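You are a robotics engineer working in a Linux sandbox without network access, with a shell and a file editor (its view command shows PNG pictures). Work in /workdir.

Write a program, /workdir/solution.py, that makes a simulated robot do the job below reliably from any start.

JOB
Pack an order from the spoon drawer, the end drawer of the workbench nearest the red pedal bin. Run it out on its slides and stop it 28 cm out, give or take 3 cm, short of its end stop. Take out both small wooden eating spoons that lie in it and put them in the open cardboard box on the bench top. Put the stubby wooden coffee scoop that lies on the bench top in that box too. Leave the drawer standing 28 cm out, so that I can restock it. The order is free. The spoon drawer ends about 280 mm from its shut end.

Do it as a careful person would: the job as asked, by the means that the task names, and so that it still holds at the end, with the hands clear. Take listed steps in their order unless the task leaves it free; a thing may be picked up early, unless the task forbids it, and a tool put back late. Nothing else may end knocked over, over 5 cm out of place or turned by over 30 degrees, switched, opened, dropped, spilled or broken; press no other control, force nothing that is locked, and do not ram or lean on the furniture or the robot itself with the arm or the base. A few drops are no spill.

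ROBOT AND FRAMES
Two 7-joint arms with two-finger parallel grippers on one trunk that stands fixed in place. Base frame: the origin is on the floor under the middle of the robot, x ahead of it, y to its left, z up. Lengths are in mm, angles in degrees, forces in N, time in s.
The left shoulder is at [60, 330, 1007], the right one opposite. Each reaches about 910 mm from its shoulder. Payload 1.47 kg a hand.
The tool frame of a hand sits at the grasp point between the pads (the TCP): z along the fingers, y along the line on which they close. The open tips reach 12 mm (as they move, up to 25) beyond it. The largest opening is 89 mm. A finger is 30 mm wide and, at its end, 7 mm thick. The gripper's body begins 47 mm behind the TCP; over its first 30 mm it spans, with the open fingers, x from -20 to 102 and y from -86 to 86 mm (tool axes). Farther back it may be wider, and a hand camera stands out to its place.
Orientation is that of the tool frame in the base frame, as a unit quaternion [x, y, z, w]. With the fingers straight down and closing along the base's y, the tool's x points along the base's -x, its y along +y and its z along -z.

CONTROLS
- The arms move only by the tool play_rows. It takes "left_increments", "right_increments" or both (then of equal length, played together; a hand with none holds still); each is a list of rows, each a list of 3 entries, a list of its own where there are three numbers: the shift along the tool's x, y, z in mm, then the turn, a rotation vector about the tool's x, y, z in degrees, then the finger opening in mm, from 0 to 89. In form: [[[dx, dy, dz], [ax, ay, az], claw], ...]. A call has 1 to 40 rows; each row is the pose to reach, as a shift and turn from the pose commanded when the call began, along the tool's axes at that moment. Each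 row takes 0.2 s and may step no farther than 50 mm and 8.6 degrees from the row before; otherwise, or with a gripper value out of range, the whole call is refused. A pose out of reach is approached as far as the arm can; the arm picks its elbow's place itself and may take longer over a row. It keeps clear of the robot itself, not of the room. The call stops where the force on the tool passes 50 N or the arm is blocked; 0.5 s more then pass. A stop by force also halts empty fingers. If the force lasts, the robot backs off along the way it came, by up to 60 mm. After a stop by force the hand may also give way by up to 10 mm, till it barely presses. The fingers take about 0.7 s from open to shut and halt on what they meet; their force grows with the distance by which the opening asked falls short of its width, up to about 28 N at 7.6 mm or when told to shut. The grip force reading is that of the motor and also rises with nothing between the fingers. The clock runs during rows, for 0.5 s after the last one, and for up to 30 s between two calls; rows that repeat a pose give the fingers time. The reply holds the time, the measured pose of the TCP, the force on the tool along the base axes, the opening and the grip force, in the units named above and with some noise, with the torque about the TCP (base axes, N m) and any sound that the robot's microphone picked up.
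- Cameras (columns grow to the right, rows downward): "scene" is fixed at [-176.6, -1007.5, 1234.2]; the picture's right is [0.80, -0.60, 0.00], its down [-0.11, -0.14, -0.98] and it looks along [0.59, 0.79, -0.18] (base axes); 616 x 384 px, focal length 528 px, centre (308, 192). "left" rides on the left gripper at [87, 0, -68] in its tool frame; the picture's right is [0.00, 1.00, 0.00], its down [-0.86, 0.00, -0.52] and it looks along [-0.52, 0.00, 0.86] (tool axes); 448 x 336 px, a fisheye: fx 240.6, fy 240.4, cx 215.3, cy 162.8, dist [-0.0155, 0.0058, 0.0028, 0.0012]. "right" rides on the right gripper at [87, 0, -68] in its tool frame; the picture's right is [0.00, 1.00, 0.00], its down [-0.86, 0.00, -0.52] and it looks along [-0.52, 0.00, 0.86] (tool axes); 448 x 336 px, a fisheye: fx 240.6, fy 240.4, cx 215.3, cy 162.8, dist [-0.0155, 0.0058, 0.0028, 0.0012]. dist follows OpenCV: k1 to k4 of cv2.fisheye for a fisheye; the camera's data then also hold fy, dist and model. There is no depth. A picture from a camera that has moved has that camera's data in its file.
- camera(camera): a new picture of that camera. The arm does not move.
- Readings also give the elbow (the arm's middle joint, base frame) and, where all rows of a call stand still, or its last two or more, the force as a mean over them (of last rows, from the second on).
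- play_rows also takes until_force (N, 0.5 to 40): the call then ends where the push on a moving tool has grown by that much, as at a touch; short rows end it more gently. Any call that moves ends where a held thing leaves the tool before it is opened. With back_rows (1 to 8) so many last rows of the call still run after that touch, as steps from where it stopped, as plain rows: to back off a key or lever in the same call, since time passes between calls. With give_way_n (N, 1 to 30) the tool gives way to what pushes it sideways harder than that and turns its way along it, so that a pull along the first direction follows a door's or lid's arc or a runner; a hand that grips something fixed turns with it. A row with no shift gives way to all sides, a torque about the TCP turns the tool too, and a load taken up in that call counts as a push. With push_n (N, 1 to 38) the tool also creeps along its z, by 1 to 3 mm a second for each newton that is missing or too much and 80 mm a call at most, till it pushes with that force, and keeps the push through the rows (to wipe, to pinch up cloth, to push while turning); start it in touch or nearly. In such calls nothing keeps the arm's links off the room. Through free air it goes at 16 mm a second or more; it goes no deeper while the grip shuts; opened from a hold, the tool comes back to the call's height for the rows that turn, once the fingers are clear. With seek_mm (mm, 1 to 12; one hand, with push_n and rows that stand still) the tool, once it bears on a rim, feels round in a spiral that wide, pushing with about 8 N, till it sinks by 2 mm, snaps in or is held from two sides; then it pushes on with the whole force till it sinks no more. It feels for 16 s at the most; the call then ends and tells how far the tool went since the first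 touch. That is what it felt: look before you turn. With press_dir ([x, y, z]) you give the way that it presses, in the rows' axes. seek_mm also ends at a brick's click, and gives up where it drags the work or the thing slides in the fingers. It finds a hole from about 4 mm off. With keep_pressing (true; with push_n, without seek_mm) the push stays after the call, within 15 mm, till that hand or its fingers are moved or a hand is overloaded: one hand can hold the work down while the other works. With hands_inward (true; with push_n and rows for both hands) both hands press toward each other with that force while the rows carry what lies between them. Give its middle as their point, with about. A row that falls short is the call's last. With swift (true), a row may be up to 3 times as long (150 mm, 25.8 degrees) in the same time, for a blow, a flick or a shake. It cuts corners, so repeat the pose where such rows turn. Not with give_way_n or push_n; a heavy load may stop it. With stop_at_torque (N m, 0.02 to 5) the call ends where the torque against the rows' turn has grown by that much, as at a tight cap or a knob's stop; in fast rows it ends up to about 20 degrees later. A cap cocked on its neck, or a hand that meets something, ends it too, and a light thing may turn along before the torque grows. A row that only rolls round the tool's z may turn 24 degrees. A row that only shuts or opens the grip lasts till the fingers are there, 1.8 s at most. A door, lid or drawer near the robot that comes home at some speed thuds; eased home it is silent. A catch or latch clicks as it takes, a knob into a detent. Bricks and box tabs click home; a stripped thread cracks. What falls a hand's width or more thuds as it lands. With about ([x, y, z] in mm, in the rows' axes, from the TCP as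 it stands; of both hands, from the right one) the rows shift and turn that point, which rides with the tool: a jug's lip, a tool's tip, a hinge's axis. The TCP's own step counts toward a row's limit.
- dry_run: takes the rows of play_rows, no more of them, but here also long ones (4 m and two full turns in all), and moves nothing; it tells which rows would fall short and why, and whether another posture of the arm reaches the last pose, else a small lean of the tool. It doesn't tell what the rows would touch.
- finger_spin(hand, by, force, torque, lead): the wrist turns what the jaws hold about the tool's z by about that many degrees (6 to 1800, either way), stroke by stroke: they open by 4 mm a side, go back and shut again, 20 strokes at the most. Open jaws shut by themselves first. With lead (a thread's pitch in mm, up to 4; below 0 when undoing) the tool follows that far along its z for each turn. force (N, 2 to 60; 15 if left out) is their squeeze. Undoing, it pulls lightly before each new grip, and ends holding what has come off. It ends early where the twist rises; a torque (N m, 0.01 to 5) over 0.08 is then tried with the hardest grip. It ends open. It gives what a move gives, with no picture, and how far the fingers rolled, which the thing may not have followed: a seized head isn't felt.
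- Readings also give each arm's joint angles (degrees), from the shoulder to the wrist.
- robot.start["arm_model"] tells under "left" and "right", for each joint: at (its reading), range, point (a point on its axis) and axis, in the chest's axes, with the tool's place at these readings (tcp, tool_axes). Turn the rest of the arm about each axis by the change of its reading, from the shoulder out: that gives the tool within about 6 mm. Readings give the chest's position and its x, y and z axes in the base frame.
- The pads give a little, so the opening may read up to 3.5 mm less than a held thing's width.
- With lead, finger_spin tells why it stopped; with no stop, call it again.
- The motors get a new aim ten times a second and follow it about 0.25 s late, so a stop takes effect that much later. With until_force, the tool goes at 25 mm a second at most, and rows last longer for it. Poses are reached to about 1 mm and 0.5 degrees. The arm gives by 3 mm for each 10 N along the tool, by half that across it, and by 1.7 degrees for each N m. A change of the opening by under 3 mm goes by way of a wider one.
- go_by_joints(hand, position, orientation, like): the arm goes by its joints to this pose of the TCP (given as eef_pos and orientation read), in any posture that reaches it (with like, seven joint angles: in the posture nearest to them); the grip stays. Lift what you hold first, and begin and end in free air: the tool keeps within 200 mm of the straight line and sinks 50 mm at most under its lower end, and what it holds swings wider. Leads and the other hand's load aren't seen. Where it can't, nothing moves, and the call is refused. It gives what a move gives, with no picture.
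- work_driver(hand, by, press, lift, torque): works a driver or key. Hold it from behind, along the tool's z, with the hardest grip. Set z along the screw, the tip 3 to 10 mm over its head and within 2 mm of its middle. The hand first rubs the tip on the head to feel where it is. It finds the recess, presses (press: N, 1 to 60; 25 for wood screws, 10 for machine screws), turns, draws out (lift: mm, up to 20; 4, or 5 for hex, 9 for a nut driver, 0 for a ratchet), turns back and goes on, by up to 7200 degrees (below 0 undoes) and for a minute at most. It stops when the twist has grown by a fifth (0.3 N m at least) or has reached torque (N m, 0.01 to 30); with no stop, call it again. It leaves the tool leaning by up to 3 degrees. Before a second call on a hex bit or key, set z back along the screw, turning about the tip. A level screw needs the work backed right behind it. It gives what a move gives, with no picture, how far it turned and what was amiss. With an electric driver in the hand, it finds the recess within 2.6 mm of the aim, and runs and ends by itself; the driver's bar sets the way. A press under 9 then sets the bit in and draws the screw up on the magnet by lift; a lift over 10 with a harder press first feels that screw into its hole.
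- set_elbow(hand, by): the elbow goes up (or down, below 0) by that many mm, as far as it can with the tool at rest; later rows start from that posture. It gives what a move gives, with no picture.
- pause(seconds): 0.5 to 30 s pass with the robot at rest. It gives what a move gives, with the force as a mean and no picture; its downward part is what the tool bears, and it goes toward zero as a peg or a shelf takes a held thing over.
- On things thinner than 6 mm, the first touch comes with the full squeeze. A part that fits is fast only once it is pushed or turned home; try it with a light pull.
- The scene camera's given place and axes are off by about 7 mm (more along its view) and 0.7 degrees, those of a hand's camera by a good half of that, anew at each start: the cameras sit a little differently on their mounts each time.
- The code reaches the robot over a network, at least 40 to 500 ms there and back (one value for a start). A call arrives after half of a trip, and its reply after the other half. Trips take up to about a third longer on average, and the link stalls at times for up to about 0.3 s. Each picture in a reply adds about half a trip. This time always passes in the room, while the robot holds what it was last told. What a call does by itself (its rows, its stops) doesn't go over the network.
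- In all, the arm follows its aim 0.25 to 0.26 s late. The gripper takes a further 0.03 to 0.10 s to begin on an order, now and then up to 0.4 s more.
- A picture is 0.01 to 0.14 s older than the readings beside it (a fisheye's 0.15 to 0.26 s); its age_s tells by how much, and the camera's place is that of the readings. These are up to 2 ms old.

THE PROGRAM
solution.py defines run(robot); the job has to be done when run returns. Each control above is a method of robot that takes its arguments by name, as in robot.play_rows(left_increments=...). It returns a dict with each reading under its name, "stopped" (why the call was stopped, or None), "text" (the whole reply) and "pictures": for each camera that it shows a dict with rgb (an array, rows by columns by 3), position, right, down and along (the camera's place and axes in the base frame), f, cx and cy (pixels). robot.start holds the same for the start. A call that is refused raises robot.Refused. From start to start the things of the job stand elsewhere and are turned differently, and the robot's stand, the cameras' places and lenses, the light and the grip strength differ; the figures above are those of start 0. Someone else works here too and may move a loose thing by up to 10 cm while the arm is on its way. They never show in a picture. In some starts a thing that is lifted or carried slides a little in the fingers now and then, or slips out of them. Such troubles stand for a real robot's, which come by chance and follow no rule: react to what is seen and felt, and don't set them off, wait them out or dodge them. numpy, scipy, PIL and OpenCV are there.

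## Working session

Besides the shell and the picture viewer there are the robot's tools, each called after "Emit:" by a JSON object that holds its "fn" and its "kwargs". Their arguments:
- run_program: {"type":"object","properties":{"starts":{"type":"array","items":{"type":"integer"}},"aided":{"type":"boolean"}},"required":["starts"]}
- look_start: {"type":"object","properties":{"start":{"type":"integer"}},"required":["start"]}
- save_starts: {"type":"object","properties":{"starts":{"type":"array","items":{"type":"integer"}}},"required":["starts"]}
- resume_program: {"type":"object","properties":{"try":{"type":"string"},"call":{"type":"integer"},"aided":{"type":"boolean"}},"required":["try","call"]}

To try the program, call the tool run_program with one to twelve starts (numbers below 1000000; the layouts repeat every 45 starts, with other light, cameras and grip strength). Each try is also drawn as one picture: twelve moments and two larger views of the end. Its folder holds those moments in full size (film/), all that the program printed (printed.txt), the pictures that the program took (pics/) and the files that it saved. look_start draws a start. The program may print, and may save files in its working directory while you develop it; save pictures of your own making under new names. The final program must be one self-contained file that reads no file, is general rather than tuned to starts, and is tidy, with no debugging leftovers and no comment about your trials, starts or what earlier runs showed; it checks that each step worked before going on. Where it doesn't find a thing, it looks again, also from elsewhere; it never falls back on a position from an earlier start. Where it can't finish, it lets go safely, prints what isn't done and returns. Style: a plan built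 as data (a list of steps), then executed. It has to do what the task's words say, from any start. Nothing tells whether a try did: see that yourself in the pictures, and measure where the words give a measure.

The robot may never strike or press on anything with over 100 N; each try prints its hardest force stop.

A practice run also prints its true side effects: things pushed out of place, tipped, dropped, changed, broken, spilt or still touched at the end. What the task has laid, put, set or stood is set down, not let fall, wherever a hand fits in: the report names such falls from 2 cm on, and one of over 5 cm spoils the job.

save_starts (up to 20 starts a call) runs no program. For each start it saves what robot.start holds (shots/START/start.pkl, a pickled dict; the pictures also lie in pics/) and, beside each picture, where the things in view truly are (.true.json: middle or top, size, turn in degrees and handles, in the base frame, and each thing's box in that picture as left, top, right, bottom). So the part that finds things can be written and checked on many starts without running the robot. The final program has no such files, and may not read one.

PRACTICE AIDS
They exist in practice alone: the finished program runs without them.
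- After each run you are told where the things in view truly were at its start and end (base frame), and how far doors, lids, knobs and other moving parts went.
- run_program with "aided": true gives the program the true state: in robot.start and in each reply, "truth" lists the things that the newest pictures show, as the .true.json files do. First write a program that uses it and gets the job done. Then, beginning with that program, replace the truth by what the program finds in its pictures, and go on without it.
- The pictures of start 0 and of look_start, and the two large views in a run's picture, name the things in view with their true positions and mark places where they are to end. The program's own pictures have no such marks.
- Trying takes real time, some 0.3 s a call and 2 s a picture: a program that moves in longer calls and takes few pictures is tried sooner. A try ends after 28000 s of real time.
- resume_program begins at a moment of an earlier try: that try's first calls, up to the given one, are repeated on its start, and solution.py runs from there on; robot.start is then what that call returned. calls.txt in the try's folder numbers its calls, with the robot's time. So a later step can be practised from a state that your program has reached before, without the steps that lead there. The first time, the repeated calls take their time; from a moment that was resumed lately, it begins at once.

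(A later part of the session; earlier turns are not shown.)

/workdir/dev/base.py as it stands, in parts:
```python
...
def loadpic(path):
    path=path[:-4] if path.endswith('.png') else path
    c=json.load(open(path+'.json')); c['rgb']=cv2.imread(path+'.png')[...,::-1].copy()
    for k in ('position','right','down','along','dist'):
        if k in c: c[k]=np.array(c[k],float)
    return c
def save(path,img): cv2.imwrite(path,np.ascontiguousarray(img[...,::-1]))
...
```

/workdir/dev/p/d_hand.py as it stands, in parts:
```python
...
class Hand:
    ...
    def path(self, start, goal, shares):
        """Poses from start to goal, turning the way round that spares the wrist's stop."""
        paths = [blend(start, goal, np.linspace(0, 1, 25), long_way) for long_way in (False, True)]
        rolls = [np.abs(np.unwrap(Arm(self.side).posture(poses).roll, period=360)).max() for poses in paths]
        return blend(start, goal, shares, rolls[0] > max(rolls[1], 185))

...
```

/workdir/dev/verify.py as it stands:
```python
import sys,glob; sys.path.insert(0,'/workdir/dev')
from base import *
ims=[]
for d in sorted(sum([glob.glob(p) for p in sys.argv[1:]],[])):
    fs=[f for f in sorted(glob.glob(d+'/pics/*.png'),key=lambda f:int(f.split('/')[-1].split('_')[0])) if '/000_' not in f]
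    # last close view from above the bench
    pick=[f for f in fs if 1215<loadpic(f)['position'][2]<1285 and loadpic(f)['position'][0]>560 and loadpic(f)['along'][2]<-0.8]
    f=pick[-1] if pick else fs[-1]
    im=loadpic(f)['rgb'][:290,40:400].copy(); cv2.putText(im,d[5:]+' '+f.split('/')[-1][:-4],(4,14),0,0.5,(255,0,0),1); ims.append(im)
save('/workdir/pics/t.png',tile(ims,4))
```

View /workdir/pics/t.png

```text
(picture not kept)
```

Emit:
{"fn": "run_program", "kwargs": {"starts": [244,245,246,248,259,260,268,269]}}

```text
start 244: the program ran to its end; ended at 848 s after 338 calls; force stops 0; side effects: none; picture: runs/042_start244/film.png
truly, at the start (base frame, mm): spoon drawer middle [866.0, -2.0, 723.0], slid to 0.0 (shut 0.0, open 330.0); order box middle [797.0, -59.0, 925.0], turned 81.0 degrees; finished coffee scoop middle [845.0, 200.0, 890.0], turned 79.0 degrees
truly, at the end (base frame, mm): spoon drawer middle [584.0, -2.0, 723.0], slid to 282.0 (shut 0.0, open 330.0); order box middle [791.0, -56.0, 925.0], turned 81.0 degrees; finished coffee scoop middle [833.0, -52.0, 900.0], turned -112.0 degrees
truly, parts that move: spoon drawer slides from 0 (shut) to 330 (open) mm: 0 at the start, 0 to 302.9 on the way, 282 at the end; scoop drawer slides from 0 (shut) to 330 (open) mm: 0 at the start, 0 to 0 on the way, 0 at the end
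 slid 278.3 None [3.2, 1.5, 0.6] [ 45. 0. -90.]
The drawer stands 277 mm out.
 rim 14.8 [0.3, 0.6, 0.4] 28.1
 slid None 1.2670104850617845 [0.8, 1.3, 2.9]
 box at [5.8 3.3] 7
 spoon [([ 37., 107., -182.]), ([ 64., -112., -182.])] ('left', 'carry', 12, ([ 31., 25., -141.]), (-45.0, False, 2, ([ 0., -12., 90.])))
 close [(0.9, 0.6)]
 floor True 0.4
 width 15.2 16.9
 dip 318 28
 laid False -0.9 2 15.2
 spoon [([-107., 5., -182.]), ([ 62., -112., -182.])] ('right', 'carry', 3, ([ 0., -15., -89.]), (-57.0, True, 8, ([ 17., 20., 115.])))
 close [(1.0, 0.8)]
 floor True -0.8
 width 17.0 16.9
 box moved 5.5 [ 12. -3. 100.] [760.3 -56.3]
 dip 81 24
 laid False -1.2 8 17.0
 box spoon [1.0]
 spoon [([ 62., -112., -182.])] ('right^', 'nudge', -30, ([ 52., -11., 113.]), False)
 slid 300.6 None [2.3, 0.3, -2.5] [ 45. 0. -90.]
 spoon [([ 38., -112., -182.])] ('right', 'nudge', -42, ([ 40., -24., 114.]), False)
 close [(0.94, 2.8)]
 touch 0.9 0 [0.1, -0.1, -0.6]
 nudged stopped in row 7 (right hand): TOUCH 21
 spoon [([ 29., -102., -182.])] ('right', 'nudge', -35, ([ 36., -22., 84.]), False)
 close [(0.99, 2.8), (0.69, 23.7)]
 touch -0.5 0 [-0.4, 0.0, 0.8]
 nudged stopped in row 7 (right hand): TOUCH 26
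 forecast 75 [-130. -63. 165. 78. 45. 6. -94.]
 spoon [([ 16., -86., -182.])] ('left', 'nudge', -20, ([ 30., -20., -98.]), False)
 close [(1.0, 2.2)]
 touch -0.5 0 [-0.6, -0.7, 0.3]
 nudged None 68
 forecast 60 [-112. -56. 145. 112. 29. -8. 26.]
 forecast 60 [-112. -56. 145. 112. 29. -8. 26.]
 swing [ -0. -22. 38. 120. -16. 48. 50.]
 spoon [([ 8., -44., -182.])] ('right', 'carry', 7, ([40., -2., -3.]), (-45.0, True, 7, ([ 18., 20., 113.])))
 close [(0.98, 2.7)]
 floor True 0.6
 width 15.6 16.9
 box moved 4.4 [11. -3. 99.] [758.4 -56.7]
 dip 123 28
 laid False 1.1 7 15.0
 box spoon [0.98, 0.81]
 scoop [([173., 199., 0.])] ('left', 'nudge', -30, ([ 24., -27., -113.]), False)
 touch -0.5 0 [0.1, -0.1, 0.9]
 nudged None 69
 scoop [([146., 219., 0.])] ('left', 'carry', 7, ([ 12., 9., -145.]), (-38, True, 10, ([ 23., -25., 25.])))
 close [(0.83, 5.0)]
 floor True -0.8
 width 19.7 19.1
 box moved 6.9 [ 55. -37. 27.] [756.4 -56.6]
 dip 87 32
 laid True 31.0 10 19.7
 box scoop []
 box scoop []
 rim 15.3 [-0.1, -0.3, -0.4] 28.9
 slid None 1.2182620346073676 [0.5, -1.1, 1.5]
 box at [-0.6 3.4] 5
 slid 280.2 None [-3.0, -0.2, -0.3] [ 45. -0. -90.]
The drawer stands 281 mm out.
The order is packed.

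start 245: the program ran to its end; ended at 998 s after 393 calls; force stops 0; side effects: eating was dropped, not set down; eating was dropped, not set down; picture: runs/042_start245/film.png
truly, at the start (base frame, mm): spoon drawer middle [866.0, 48.0, 723.0], slid to 0.0 (shut 0.0, open 330.0); order box middle [807.0, -2.0, 925.0], turned -96.0 degrees; finished coffee scoop middle [906.0, 282.0, 890.0], turned 53.0 degrees
truly, at the end (base frame, mm): spoon drawer middle [584.0, 48.0, 723.0], slid to 282.0 (shut 0.0, open 330.0); order box middle [810.0, -3.0, 925.0], turned -97.0 degrees
truly, parts that move: spoon drawer slides from 0 (shut) to 330 (open) mm: 0 at the start, 0 to 302.5 on the way, 282 at the end; scoop drawer slides from 0 (shut) to 330 (open) mm: 0 at the start, 0 to 0 on the way, 0 at the end

 box moved 7.4 [22. 25. 51.] [779.2 5.8]
 dip 87 24
 laid False -2.6 22 14.8
 box spoon [1.0]
 spoon [([ 63., -36., -182.])] ('right^', 'nudge', -7, ([ 53., -1., 124.]), False)
 slid 301.5 None [2.0, -0.2, 3.2] [ 45. 0. -90.]
 forecast 19 [-102. -96. 113. 79. 102. 13. 114.]
 forecast 23 [-105. -91. 120. 78. 97. 8. 112.]
 forecast 100 [ 10. 62. 26. 82. -120. 37. 245.]
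 forecast 33 [-116. -74. 134. 91. 4. -11. 182.]
 swing [ -91. -51. 82. 70. -135. -56. -44.]
 spoon [([ 40., -35., -182.])] ('left^', 'nudge', -11, ([ 53., -0., 125.]), False)
 close [(0.8, 7.2)]
 touch 0.2 0 [-0.5, 0.2, 0.5]
 nudged stopped in row 8 (left hand): TOUCH 27
 spoon [([ 28., -27., -182.])] ('right', 'nudge', -13, ([ 44., -16., 110.]), False)
 close [(0.94, 3.5)]
 touch 0.1 0 [0.4, -0.8, 0.6]
 nudged stopped in row 5 (right hand): TOUCH 16
 spoon [([ 18., -18., -182.])] ('left', 'carry', 36, ([36., 32., 47.]), (56.5, False, 0, ([ -6., -23., -105.])))
 close [(0.99, 1.7)]
 floor True 0.3
 width 39.7 40.6
pack both spoons, attempt 2: the left hand did not arrive (stopped in row 6 (left hand): the held thing left the tool)
 spoon [([ -45., -25., -182.])] ('left', 'carry', 22, ([ 26., 30., -131.]), (-45.0, False, 1, ([ 0., -48., 90.])))
 close [(0.97, 3.0), (0.87, 17.1)]
 floor True 0.6
 width 15.4 16.9
pack both spoons, attempt 3: stopped in row 21 (left hand): the held thing left the tool
 spoon [([ -86., -7., -182.])] ('right', 'carry', 21, ([ 12., -9., 143.]), (-45.0, False, 1, ([-12., 21., -60.])))
 close [(0.99, 2.5), (0.72, 20.7)]
 floor True -0.7
 width 16.1 16.9
 dip 282 23
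 laid False 0.5 1 15.6
 spoon [([-107., -2., -182.])] ('right', 'carry', 12, ([ 11., -28., -58.]), (-57.0, True, 16, ([ 18., 35., 120.])))
 close [(1.0, 1.7)]
 floor True -0.0
 width 15.7 16.9
 box moved 4.5 [13. 1. 98.] [778.3 2.3]
 dip 75 29
 laid False -1.3 16 15.0
 box spoon [0.99, 0.99, 0.91]
 scoop [([233., 232., 0.])] ('left', 'nudge', -10, ([ 41., -11., -140.]), False)
 close [(0.89, 3.8)]
 touch -0.2 0 [0.6, 0.3, 0.2]
 nudged None 45
 scoop [([214., 259., 0.])] ('left', 'carry', 5, ([ 25., 16., -147.]), (-38, True, 11, ([ 24., -24., 26.])))
 close [(0.8, 3.9)]
 floor True 0.1
 width 19.6 19.1
 box moved 1.8 [ 58. -36. 28.] [ 7.747e+02 -6.000e-01]
 dip 102 34
 laid True 22.0 11 18.6
 box scoop [0.99]
 rim 17.6 [0.6, 0.0, 0.3] 24.4
 slid None 1.2156346419896231 [-0.1, 0.8, 0.2]
 box at [ 2.2 -0.2] 3
 slid 281.5 None [-3.2, -1.3, 0.5] [ 45. -0. -90.]
The drawer stands 282 mm out.
The order is packed.

start 246: the program ran to its end; ended at 669 s after 275 calls; force stops 0; side effects: none; picture: runs/042_start246/film.png
truly, at the start (base frame, mm): spoon drawer middle [866.0, -52.0, 723.0], slid to 0.0 (shut 0.0, open 330.0); order box middle [813.0, -85.0, 925.0], turned 118.0 degrees; finished coffee scoop middle [831.0, 192.0, 890.0], turned 145.0 degrees
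truly, at the end (base frame, mm): spoon drawer middle [586.0, -52.0, 723.0], slid to 279.3 (shut 0.0, open 330.0); order box middle [815.0, -86.0, 925.0], turned 119.0 degrees; finished eating spoon middle [840.0, -114.0, 902.0], turned -94.0 degrees; finished coffee scoop middle [872.0, -150.0, 904.0], turned -103.0 degrees
truly, parts that move: spoon drawer slides from 0 (shut) to 330 (open) mm: 0 at the start, 0 to 280.7 on the way, 279.3 at the end; scoop drawer slides from 0 (shut) to 330 (open) mm: 0 at the start, 0 to 0 on the way, 0 at the end
 slid 280.4 None [2.2, -2.2, 0.8] [ 45. -0. -90.]
The drawer stands 279 mm out.
 rim 17.5 [0.6, 0.8, 0.7] 28.1
 slid None 0.9511648780307137 [0.8, -0.2, 4.1]
 box at [ 2.4 -0.9] 3
 spoon [([ 47., -37., -182.]), ([-134., 81., -182.])] ('left', 'carry', 16, ([-15., -3., 13.]), (-25.0, False, 3, ([ 0., 12., -90.])))
 close [(0.97, 1.2), (0.97, 1.1)]
 floor True -0.6
 width 15.1 15.9
 dip 270 28
 laid False -0.9 3 15.1
 spoon [([-109., 10., -182.]), ([ 48., -37., -182.])] ('left', 'carry', 12, ([ 6., -30., -89.]), (-57.0, True, 16, ([ 29., -26., -99.])))
 close [(0.99, 0.2)]
 floor True -0.1
 width 16.8 16.9
 box moved 7.4 [ 14. -11. -87.] [775.7 -88. ]
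 dip 81 23
 laid False -1.9 16 16.8
 box spoon [1.0]
 spoon [([ 48., -37., -182.])] ('right^', 'nudge', -6, ([ 53., -4., 125.]), False)
 close [(0.87, 2.4)]
 touch 0.2 0 [0.3, 0.0, 0.4]
 nudged stopped in row 15 (right hand): TOUCH 65
 spoon [([ -4., -75., -182.])] ('right', 'carry', 22, ([ 23., -33., 125.]), (56.5, False, 1, ([ 0., 12., -90.])))
 close [(0.97, 1.7), (0.97, 1.6)]
 floor True 0.4
 width 39.5 40.6
 dip 336 24
 laid False 0.9 1 39.7
 spoon [([-113., 14., -182.])] ('left', 'carry', 15, ([ 7., -30., -88.]), (-57.0, True, 16, ([ 29., -26., -99.])))
 close [(0.99, 0.5)]
 floor True 0.1
 width 16.8 16.9
 box moved 6.1 [ 14. -11. -87.] [775.5 -87.8]
 dip 75 29
 laid False -0.0 16 16.8
 box spoon [0.99, 0.99, 0.81]
 box spoon [0.99, 0.99]
 scoop [([160., 243., 0.])] ('left', 'carry', 10, ([ 25., -17., -34.]), (-38, False, 1, ([ -0., -36., -90.])))
 close [(0.96, 3.9)]
 floor True 0.0
 width 19.3 19.1
 dip 279 23
 laid False -0.8 1 19.3
 scoop [([-110., -2., -182.])] ('right', 'carry', 3, ([ -0., 0., -91.]), (-38, True, 10, ([26., 13., 61.])))
 close [(0.9, 1.8)]
 floor True -1.2
 width 18.7 19.1
 box moved 4.7 [18. 23. 64.] [778.7 -86. ]
 dip 84 32
 laid True 25.6 10 18.7
 box scoop [0.82]
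 rim 17.4 [-0.7, -0.9, 0.2] 28.0
 slid None 0.45272588551657733 [-0.6, 0.6, 2.7]
 box at [ 0.9 -0.6] 2
The drawer stands 277 mm out.
The order is packed.

start 248: the program ran to its end; ended at 1140 s after 433 calls; force stops 0; side effects: none; picture: runs/042_start248/film.png
truly, at the start (base frame, mm): spoon drawer middle [866.0, 48.0, 723.0], slid to 0.0 (shut 0.0, open 330.0); order box middle [827.0, -186.0, 925.0], turned -96.0 degrees; finished coffee scoop middle [831.0, 225.0, 890.0], turned -56.0 degrees
truly, at the end (base frame, mm): spoon drawer middle [583.0, 48.0, 723.0], slid to 282.7 (shut 0.0, open 330.0); order box middle [830.0, -186.0, 925.0], turned -98.0 degrees
truly, parts that move: spoon drawer slides from 0 (shut) to 330 (open) mm: 0 at the start, 0 to 301.4 on the way, 282.7 at the end; scoop drawer slides from 0 (shut) to 330 (open) mm: 0 at the start, 0 to 0 on the way, 0 at the end
 15.4 16.9
 dip 276 29
pack both spoons, attempt 2: stopped in row 10 (left hand): the held thing left the tool
 spoon [([-117., -5., -182.]), ([ 45., 89., -182.])] ('right', 'carry', 2, ([ 7., 13., 63.]), (-57.0, True, 8, ([ 17., 20., 114.])))
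 close [(0.99, 1.4)]
 floor True -0.7
 width 16.7 16.9
 box moved 4.2 [ 12. -22. 80.] [ 798.4 -182.4]
 dip 81 24
 laid False -1.4 8 16.7
 box spoon [1.0, 1.0]
 forecast 55 [-119. -73. 126. 101. -15. -16. -49.]
 spoon [([ 45., 90., -182.])] ('left^', 'nudge', -12, ([ 52., 10., -119.]), False)
 close [(0.83, 4.4)]
 touch 0.3 0 [-0.1, -0.2, 0.6]
 nudged stopped in row 7 (left hand): TOUCH 22
 spoon [([ 33., 82., -182.])] ('right^', 'nudge', -13, ([51., 29., 75.]), False)
 close [(0.99, 2.6), (0.99, 2.7)]
 touch 0.4 0 [0.4, -0.2, 0.8]
 nudged None 70
 spoon [([ -23., 49., -182.])] ('left', 'carry', 14, ([ 20., -35., 120.]), (-25.0, False, 2, ([ -0., -48., 90.])))
 close [(0.97, 3.0)]
 floor True 0.5
 width 13.9 15.9
 dip 276 24
pack both spoons, attempt 3: stopped in row 11 (left hand): the held thing left the tool
 spoon [([-103., -4., -182.])] ('right', 'carry', 5, ([-2., 15., 97.]), (-57.0, True, 8, ([ 18., 20., 114.])))
 close [(0.99, 1.5)]
 floor True -0.6
 width 16.8 16.9
 box moved 3.9 [ 10. -20. 85.] [ 796.8 -182.8]
 dip 78 27
 laid False 2.2 8 16.8
 box spoon [0.99]
 box spoon [0.99, 0.99]
 scoop [([157., 177., 0.])] ('left', 'carry', 9, ([ 16., -25., -57.]), (-38, False, 1, ([ -0., -24., -90.])))
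 close [(0.96, 9.0)]
 floor True 0.0
 width 0.2 19.1
pack the coffee scoop, attempt 1: the fingers missed the scoop
 scoop [([ 81., 196., 0.])] ('left', 'carry', 9, ([ 0., 0., 111.]), (-38, False, 2, ([ 0., -0., 90.])))
 floor True -1.2
 width 18.7 19.1
 dip 273 24
 laid False -0.2 2 18.4
 scoop [([-109., 2., -182.])] ('right', 'carry', 2, ([ 0., 0., 91.]), (-38, True, 8, ([24., 8., 38.])))
 close [(0.96, 2.3)]
 floor True -1.5
 width 19.0 19.1
pack the coffee scoop, attempt 2: the right hand did not arrive (stopped in row 5 (right hand): the held thing left the tool)
 scoop [([-134., 39., -182.])] ('right', 'carry', 2, ([ 0., 0., 94.]), (-38, True, 8, ([24., 8., 38.])))
 close [(0.93, 2.4)]
 floor True -1.3
 width 19.1 19.1
 box moved 2.5 [28. -4. 37.] [ 794.2 -184.5]
 dip 87 34
 laid True 22.8 8 19.1
 box scoop [0.99]
 rim 18.3 [-0.9, -0.6, 0.4] 27.8
 slid None 1.498981345975267 [-0.5, 0.2, 1.0]
 box at [0.9 0. ] 1
 slid 281.3 None [-3.0, -0.1, 0.4] [ 45. -0. -90.]
The drawer stands 281 mm out.
The order is packed.

start 259: the program ran to its end; ended at 604 s after 269 calls; force stops 0; side effects: none; picture: runs/042_start259/film.png
truly, at the start (base frame, mm): spoon drawer middle [866.0, 48.0, 723.0], slid to 0.0 (shut 0.0, open 330.0); order box middle [842.0, -113.0, 925.0], turned -83.0 degrees; finished coffee scoop middle [846.0, 276.0, 890.0], turned -72.0 degrees
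truly, at the end (base frame, mm): spoon drawer middle [585.0, 48.0, 723.0], slid to 280.2 (shut 0.0, open 330.0); finished eating spoon middle [851.0, -73.0, 892.0], turned 123.0 degrees; order box middle [841.0, -113.0, 925.0], turned -86.0 degrees; finished eating spoon middle [748.0, -23.0, 704.0], turned 179.0 degrees; finished coffee scoop middle [848.0, -106.0, 902.0], turned -145.0 degrees
truly, parts that move: spoon drawer slides from 0 (shut) to 330 (open) mm: 0 at the start, 0 to 301.5 on the way, 280.2 at the end; scoop drawer slides from 0 (shut) to 330 (open) mm: 0 at the start, 0 to 0 on the way, 0 at the end
 slid 279.1 None [3.1, -3.9, -4.2] [ 45. -0. -90.]
The drawer stands 279 mm out.
 rim 17.7 [-0.1, 1.0, 0.9] 27.3
 slid None 1.9930848023196845 [-0.8, 0.1, 0.1]
 box at [-0.2 1.6] 3
 spoon [([ 70., 59., -182.]), ([ 78., -71., -182.])] ('left^', 'nudge', 10, ([ 52., 11., -113.]), False)
 slid 300.8 None [3.6, 1.0, 0.7] [ 45. 0. -90.]
 spoon [([ 58., -71., -182.]), ([ 48., 59., -182.])] ('left^', 'nudge', -10, ([ 52., 11., -113.]), False)
 close []
pack both spoons, attempt 1: the spoon is not where it was seen
 forecast 39 [-127. -72. 132. 100. -20. -32. -54.]
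 spoon [([ 58., -71., -182.]), ([ 47., 59., -182.])] ('left^', 'nudge', -10, ([ 52., -8., -128.]), False)
 close []
 touch -0.3 0 [0.7, 0.3, 0.6]
 nudged None 70
 spoon [([ -21., 69., -182.]), ([ 58., -71., -182.])] ('left', 'carry', 18, ([15., 58., 79.]), (-45.0, False, 0, ([ -12., -46., -105.])))
 floor True -0.1
 width 16.0 16.9
 dip 276 28
 laid False -0.1 0 15.1
 spoon [([ 57., -71., -182.]), ([-101., -6., -182.])] ('right', 'carry', 2, ([ 7., 29., 77.]), (-45.0, True, 6, ([ 13., 23., 127.])))
 close [(0.99, 1.8)]
 floor True 0.1
 width 15.5 16.9
 box moved 2.2 [ 57. 5. 142.] [ 744.5 -109.7]
 dip 108 24
 laid False -3.1 6 15.5
 box spoon [1.0, 1.0]
 spoon [([ 57., -71., -182.])] None
pack both spoons, attempt 2: the hands cannot get at the spoon
 scoop [([171., 227., 0.])] ('left', 'carry', 9, ([ 17., -37., 109.]), (-46, True, 9, ([ 28., -19., 37.])))
 close [(0.88, 8.6)]
 floor True 0.2
 width 18.2 20.0
 box moved 0.7 [20. 5. 38.] [ 742.7 -112.5]
 dip 126 27
pack the coffee scoop, attempt 1: stopped in row 15 (left hand): the held thing left the tool
 box scoop [1.0]
A scoop that slipped from the fingers has fallen into the box.
 rim 17.8 [-0.1, 1.3, 0.3] 27.9
 slid None 1.6788784056993051 [-0.1, 0.1, -1.1]
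 box at [-1.7 1.4] 3
 slid 280.2 None [-3.5, 1.0, 3.1] [ 45. -0. -90.]
The drawer stands 280 mm out.
Not done: pack both spoons

start 260: the program ran to its end; ended at 929 s after 387 calls; force stops 3, the hardest at 50 N; side effects: none; picture: runs/042_start260/film.png
truly, at the start (base frame, mm): spoon drawer middle [866.0, -2.0, 723.0], slid to 0.0 (shut 0.0, open 330.0); order box middle [832.0, -53.0, 925.0], turned 0.0 degrees; finished coffee scoop middle [759.0, 128.0, 890.0], turned 44.0 degrees
truly, at the end (base frame, mm): spoon drawer middle [583.0, -2.0, 723.0], slid to 282.6 (shut 0.0, open 330.0); order box middle [832.0, -52.0, 925.0], turned 1.0 degrees
truly, parts that move: spoon drawer slides from 0 (shut) to 330 (open) mm: 0 at the start, 0 to 329.9 on the way, 282.6 at the end; scoop drawer slides from 0 (shut) to 330 (open) mm: 0 at the start, 0 to 0 on the way, 0 at the end
wing [ -85. -46. 79. 82. -140. -51. -52.]
 spoon [([ 65., 20., -182.])] ('left^', 'nudge', 11, ([ 53., 3., 123.]), False)
 close [(0.83, 5.6)]
 touch 5.6 7.0 [0.2, -0.1, -0.5]
 nudged None 68
 forecast 67 [-121. -76. 138. 66. -204. -15. -213.]
 spoon [([ 66., 20., -182.])] ('left^', 'nudge', 9, ([ 52., 7., -112.]), False)
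 close [(0.9, 4.4)]
 touch 5.6 7.0 [-0.4, -0.3, -0.1]
 nudged None 69
 spoon [([ 70., 25., -182.])] ('left', 'nudge', 6, ([ 43., 20., -80.]), False)
 close [(0.97, 2.7)]
 touch 5.4 7.0 [-0.2, -0.5, 0.1]
 nudged None 68
 forecast 95 [-127. -70. 135. 76. -88. -4. 264.]
 forecast 11 [-103. -100. 109. 78. 107. 17. 112.]
 forecast 94 [ -0. 66. 38. 83. -127. 42. 239.]
 forecast 35 [-119. -74. 135. 90. -0. -12. 185.]
 swing [ -76. -49. 75. 85. -139. -52. -46.]
 spoon [([ 57., 18., -182.])] ('left^', 'nudge', -8, ([ 53., -0., 125.]), False)
 close [(0.76, 6.0)]
 touch 6.2 0 [-0.5, 0.1, 0.4]
 nudged stopped in row 6 (left hand): TOUCH 19
pack both spoons, attempt 1: stopped in row 5 (left hand): the force on the tool passed its limit at 50 N (the readings are from after the stop)
 spoon [([ 9., 12., -182.])] ('left', 'nudge', -18, ([ 42., 5., -93.]), False)
 close [(0.98, 2.2)]
 touch -1.1 0 [0.0, 0.3, -1.0]
 nudged None 69
 spoon [([ -45., -16., -182.])] ('left', 'carry', 13, ([ 15., -37., 112.]), (-45.0, False, 1, ([ -0., -48., 90.])))
 close [(0.99, 4.4), (0.91, 21.5)]
 floor True 0.6
 width 15.9 16.9
 dip 279 24
 laid True 8.7 1 15.7
 spoon [([-109., 0., -182.])] ('right', 'carry', 5, ([-0., 30., 90.]), (-45.0, True, 6, ([ 22., 14., -32.])))
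 close [(0.99, 1.5)]
 floor True 0.3
 width 15.5 16.9
 box moved 5.7 [ 29. -28. -50.] [832. -51.7]
 dip 102 30
 laid True 4.3 6 15.5
 box spoon [0.83]
 box spoon [0.87, 0.82]
 scoop [([ 88., 129., 0.])] ('left', 'carry', 12, ([ -3., -18., -132.]), (-46, True, 17, ([ 42., -24., -30.])))
 close []
pack the coffee scoop, attempt 1: the scoop is not where it was seen
 scoop [([ 88., 129., 0.])] ('left', 'carry', 13, ([ 4., -3., 46.]), (-38, False, 0, ([ 0., -0., 90.])))
 close [(0.91, 5.5)]
 floor True -1.5
 width 19.1 19.1
 dip 273 24
 laid False -0.5 0 18.8
 scoop [([-109., -4., -182.])] ('right', 'carry', 4, ([-0., 30., 91.]), (-38, True, 8, ([34., -5., 64.])))
 close [(0.99, 2.0)]
 floor True 0.1
 width 19.3 19.1
 box moved 2.8 [23. 17. 72.] [832.6 -52.5]
 dip 78 35
 laid True 17.5 8 19.3
 box scoop [0.92]
 slid 281.1 None [-3.0, 1.7, 0.9] [ 44. -0. -90.]
The drawer stands 282 mm out.
The order is packed.

start 268: the program ran to its end; ended at 1102 s after 460 calls; force stops 0; side effects: none; picture: runs/042_start268/film.png
truly, at the start (base frame, mm): spoon drawer middle [766.0, -52.0, 723.0], slid to 0.0 (shut 0.0, open 330.0); order box middle [723.0, -170.0, 925.0], turned -170.0 degrees; finished coffee scoop middle [775.0, 224.0, 890.0], turned 28.0 degrees
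truly, at the end (base frame, mm): spoon drawer middle [484.0, -52.0, 723.0], slid to 281.7 (shut 0.0, open 330.0); finished eating spoon middle [726.0, -165.0, 892.0], turned -19.0 degrees; order box middle [723.0, -171.0, 925.0], turned -169.0 degrees; finished eating spoon middle [709.0, -174.0, 899.0], turned 11.0 degrees
truly, parts that move: spoon drawer slides from 0 (shut) to 330 (open) mm: 0 at the start, 0 to 301.3 on the way, 281.7 at the end; scoop drawer slides from 0 (shut) to 330 (open) mm: 0 at the start, 0 to 0 on the way, 0 at the end
.4
 width 16.7 16.9
pack both spoons, attempt 2: the right hand did not arrive (stopped in row 10 (right hand): the held thing left the tool)
 spoon [([-120., 27., -182.])] ('right', 'carry', 10, ([ 0., -0., 47.]), (-57.0, True, 18, ([22., 10., 26.])))
 close [(0.96, 2.8)]
 floor True -1.3
 width 17.4 16.9
pack both spoons, attempt 3: the right hand did not arrive (stopped in row 15 (right hand): the held thing left the tool)
 spoon [([ -74., 97., -182.])] ('left', 'carry', 12, ([ 9., 12., -128.]), (-25.0, False, 3, ([ -0., -12., 90.])))
 close [(0.99, 2.2)]
 floor True -0.6
 width 14.5 15.9
pack both spoons, attempt 4: the left hand did not arrive (stopped in row 7 (left hand): the held thing left the tool)
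 spoon [([ -92., 56., -182.])] ('right', 'carry', 10, ([ 0., -0., 56.]), (-57.0, True, 18, ([22., 10., 26.])))
 close [(1.0, 2.7)]
 floor True -1.3
 width 17.8 16.9
pack both spoons, attempt 5: the right hand did not arrive (stopped in row 16 (right hand): the held thing left the tool)
 spoon [([-118., 61., -182.])] ('right', 'carry', 8, ([ -4., -15., 76.]), (-57.0, True, 17, ([11., 5., 26.])))
 close [(0.79, 2.7), (0.79, 2.5)]
 floor True -0.5
 width 16.7 16.9
pack both spoons, attempt 6: the right hand did not arrive (stopped in row 16 (right hand): the held thing left the tool)
 spoon [([ -99., 84., -182.])] ('left', 'carry', 10, ([ 6., 14., -114.]), (-45.0, False, 1, ([-12., -21., 60.])))
 close [(1.0, 2.5)]
 floor True -0.4
 width 15.6 16.9
pack both spoons, attempt 7: the left hand did not arrive (stopped in row 4 (left hand): the held thing left the tool)
 spoon [([ -90., 88., -182.])] ('left', 'carry', 11, ([12., 27., 66.]), (-45.0, False, 1, ([ -0., -36., -90.])))
 close [(0.99, 1.9)]
 floor True 0.3
 width 15.5 16.9
pack both spoons, attempt 8: stopped in row 18 (left hand): the held thing left the tool
 spoon [([-137., 105., -182.])] ('right', 'carry', 11, ([-15., 6., 178.]), (-45.0, True, 14, ([ 0., -0., 11.])))
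 close [(0.89, 2.9)]
 floor True -0.8
 width 15.6 16.9
 box moved 7.3 [39. 20. 30.] [ 724.4 -171.3]
 dip 84 27
 laid True 4.8 14 15.6
 box spoon [1.0, 1.0]
 box spoon [0.97]
 scoop [([204., 277., 0.])] ('right', 'carry', 4, ([34., 21., 32.]), (-46, True, 5, ([ 25., -10., 43.])))
 close [(0.98, 4.6)]
 floor True 0.5
 width 19.3 20.0
 box moved 1.4 [28. 12. 53.] [ 724.4 -171.6]
 dip 102 32
 laid True 29.3 5 18.5
 box scoop [0.92, 0.87]
 slid 281.0 None [-2.6, 0.4, 0.3] [ 45. 0. -90.]
The drawer stands 281 mm out.
The order is packed.

start 269: the program ran to its end; ended at 905 s after 392 calls; force stops 0; side effects: none; picture: runs/042_start269/film.png
truly, at the start (base frame, mm): spoon drawer middle [816.0, -52.0, 723.0], slid to 0.0 (shut 0.0, open 330.0); order box middle [826.0, -207.0, 925.0], turned 102.0 degrees; finished coffee scoop middle [758.0, 123.0, 890.0], turned 46.0 degrees
truly, at the end (base frame, mm): spoon drawer middle [534.0, -52.0, 723.0], slid to 281.5 (shut 0.0, open 330.0); order box middle [826.0, -208.0, 925.0], turned 105.0 degrees
truly, parts that move: spoon drawer slides from 0 (shut) to 330 (open) mm: 0 at the start, 0 to 302.3 on the way, 281.5 at the end; scoop drawer slides from 0 (shut) to 330 (open) mm: 0 at the start, 0 to 0 on the way, 0 at the end
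t', 'nudge', -26, ([-19., -14., -3.]), False)
 close [(0.97, 1.5)]
 touch 0.2 0 [0.7, -0.2, 0.7]
 nudged None 69
 spoon [([ 60., 62., -182.]), ([-102., 86., -182.])] ('right', 'carry', 3, ([ -5., 14., 108.]), (-57.0, True, 8, ([ 19., -18., -109.])))
 close [(0.99, 4.1)]
 floor True -0.5
 width 16.9 16.9
 box moved 6.1 [ 17. -15. -106.] [ 753.6 -209.1]
 dip 81 24
 laid False -1.0 8 16.9
 box spoon [1.0, 1.0]
 forecast 7 [ 0. 73. 44. 101. 20. -52. -93.]
 forecast 8 [ -0. 73. 45. 101. 20. -52. -93.]
 forecast 4 [-126. -66. 147. 105. -5. -44. -3.]
 forecast 2 [-127. -66. 149. 105. -4. -44. -5.]
 forecast 100 [-140. -50. 167. 95. -175. 22. 148.]
 swing [ -59. -25. 65. 109. -118. -32. 93.]
 spoon [([ 60., 62., -182.])] ('right^', 'nudge', 4, ([54., 23., 63.]), False)
 slid 300.7 None [4.2, -1.0, -0.9] [ 45. 1. -89.]
 spoon [([ 37., 61., -182.])] ('left^', 'nudge', -20, ([ 53., 3., -117.]), False)
 close [(0.89, 4.9), (0.89, 4.6)]
 touch -0.1 0 [0.6, 0.6, 1.1]
 nudged stopped in row 13 (left hand): TOUCH 54
 spoon [([ -8., 58., -182.])] ('left', 'nudge', -13, ([ 34., -11., -133.]), False)
 close [(0.98, 2.3)]
 touch -0.4 0 [-0.3, 0.2, 0.8]
 nudged stopped in row 8 (left hand): TOUCH 30
 spoon [([ -22., 58., -182.])] ('right', 'carry', 8, ([ 9., 53., 80.]), (-25.0, True, 10, ([ 22., -32., -113.])))
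 floor True 0.3
 width 14.1 15.9
pack both spoons, attempt 3: the right hand did not arrive (stopped in row 5 (right hand): the held thing left the tool)
 spoon [([ -51., 47., -182.])] ('right', 'carry', 4, ([ 5., 30., 81.]), (-45.0, True, 6, ([ 19., -18., -108.])))
 close [(1.0, 1.4)]
 floor True 0.2
 width 15.7 16.9
 box moved 3.2 [ 16. -14. -106.] [ 751.9 -208.5]
 dip 102 30
 laid True 5.7 6 15.7
 box spoon [1.0, 1.0]
 scoop [([137., 173., 0.])] ('right', 'carry', 5, ([20., 23., 49.]), (-38, True, 5, ([ 19., -18., -108.])))
 close [(0.98, 3.1)]
 floor True -0.1
 width 19.1 19.1
pack the coffee scoop, attempt 1: the right hand did not arrive (stopped in row 4 (right hand): the held thing left the tool)
 scoop [([104., 152., 0.])] ('right', 'carry', 4, ([ 9., 12., 52.]), (-38, True, 7, ([ 21., -12., -121.])))
 close [(0.92, 7.2)]
 floor True -0.6
 width 23.0 19.1
 box moved 5.6 [ 18. -8. -118.] [ 752.2 -209. ]
 dip 81 32
 laid True 8.6 7 21.5
 box scoop []
 box scoop []
 rim 17.3 [-0.8, 0.3, 0.3] 28.2
 slid None 1.2843321706173316 [-1.0, -0.2, 3.5]
 box at [ 1.5 -1.4] 4
 slid 281.2 None [-2.8, 1.9, 0.2] [ 45. 0. -90.]
The drawer stands 281 mm out.
The order is packed.
```

```bash
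cd /workdir; python3 dev/verify.py "runs/042_*"; python3 - <<'E'
import sys; sys.path.insert(0,'/workdir/dev')
from base import *
a=cv2.imread('/workdir/pics/t.png')[...,::-1]
z=[cv2.resize(loadpic(f)['rgb'][70:200,150:290],(480,446),interpolation=cv2.INTER_CUBIC) for f in ('runs/041_start229/pics/236_right.png','runs/041_start236/pics/260_right.png')]
z=np.hstack(z+[np.zeros((446,480,3),np.uint8)])
save('/workdir/pics/t.png',np.vstack([a,z]))
E
head -22 runs/042_start245/printed.txt | cut -c1-200; echo; head -40 runs/042_start260/printed.txt | cut -c1-160
```

```text
 slid 279.9 None [2.0, -3.3, -5.1] [ 45. 0. -90.]
The drawer stands 280 mm out.
 rim 17.9 [-0.3, -0.1, 0.7] 24.8
 slid None 1.4984069314722424 [-0.7, 0.5, -1.3]
 box at [3. 1.6] 4
 spoon [([ -21., 112., -182.]), ([ 63., -36., -182.])] ('left', 'carry', 18, ([ 13., 7., -154.]), (56.5, False, 1, ([ 0., 0., 90.])))
 close [(0.95, 1.3)]
 floor True -0.6
 width 40.1 40.6
 dip 303 28
 laid True 1.1 1 40.1
 spoon [([-108., -5., -182.]), ([ 63., -36., -182.])] ('right', 'carry', 11, ([ 5., 30., 92.]), (-57.0, True, 16, ([ 18., 35., 120.])))
 close [(0.99, 1.9)]
 floor True -0.2
 width 15.2 16.9
 box moved 3.8 [13. 1. 97.] [778.4 2.2]
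pack both spoons, attempt 1: stopped in row 5 (right hand): the held thing left the tool
 spoon [([ 63., -36., -182.]), ([ -85., -26., -182.])] ('right', 'carry', 24, ([ 2., -16., -62.]), (-25.0, True, 22, ([22., 29., 53.])))
 close [(1.0, 2.2), (0.96, 20.2)]
 floor True -0.8
 width 14.8 15.9
 box moved 7.4 [22. 25. 51.] [779.2 5.8]

 slid 279.7 None [3.1, -3.4, 0.9] [ 45. -0. -90.]
The drawer stands 279 mm out.
 forecast 48 [-147. -69. 178. 76. -23. -19. -112.]
 forecast 62 [ 36. 70. -9. 73. -35. -20. -95.]
 swing [ 13. 11. 32. 102. -22. 16. -112.]
 spoon [([ 68., -142., -182.]), ([ 89., 20., -182.])] ('left^', 'nudge', -15, ([ 40., -35., -171.]), False)
 slid 301.0 None [3.2, 0.4, 0.2] [ 45. -0. -90.]
 spoon [([ 45., -142., -182.]), ([ 66., 20., -182.])] ('left', 'nudge', -27, ([ 40., -35., -172.]), False)
 close [(0.98, 4.1)]
 touch 8.2 9.0 [0.0, -0.5, 0.9]
 touch 4.8 9.0 [-0.2, 0.7, 0.6]
 nudged stopped in row 10 (left hand): TOUCH 42
 spoon [([ 66., 20., -182.]), ([ 43., -101., -182.])] ('left', 'carry', 17, ([ 30., -0., 179.]), (-45.0, False, 1, ([ -0., -12., 90.])))
 close [(0.93, 3.0)]
 floor True 0.2
 width 15.2 16.9
 dip 297 29
 laid False -0.7 1 15.2
 spoon [([-109., 5., -182.]), ([ 65., 17., -182.])] ('right', 'carry', 3, ([ -0., -15., -91.]), (-57.0, True, 8, ([ 23., 14., -33.])))
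 close [(1.0, 1.8)]
 floor True -0.5
 width 16.5 16.9
 box moved 4.0 [ 30. -28. -51.] [828.3 -52.6]
 dip 81 24
 laid False -1.0 8 16.5
 box spoon [1.0, 1.0]
 forecast 17 [-103. -91. 117. 85. 110. 10. 95.]
 forecast 22 [-106. -86. 123. 84. 109. 5. 90.]
 forecast 100 [ -0. 58. 32. 91. -126. 40. 242.]
 forecast 35 [-117. -71. 134. 99. 5. -16. 175.]
 swing [ -85. -46. 79. 82. -140. -51. -52.]
 spoon [([ 65., 20., -182.])] ('left^', 'nudge', 11, ([ 53., 3., 123.]), False)
 close [(0.83, 5.6)]
 touch 5.6 7.0 [0.2, -0.1, -0.5]
 nudged None 68
 forecast 67 [-121. -76. 138. 66. -204. -15. -213.]
 spoon [([ 66., 20., -182.])] ('left^', 'nudge', 9, ([ 52., 7., -112.]), False)
 close [(0.9, 4.4)]
 touch 5.6 7.0 [-0.4, -0.3, -0.1]
 nudged None 69Traceback (most recent call last):
  File "<stdin>", line 4, in <module>
  File "/workdir/dev/base.py", line 54, in loadpic
    c=json.load(open(path+'.json')); c['rgb']=cv2.imread(path+'.png')[...,::-1].copy()
                ~~~~^^^^^^^^^^^^^^
FileNotFoundError: [Errno 2] No such file or directory: 'runs/041_start229/pics/236_right.json'
```

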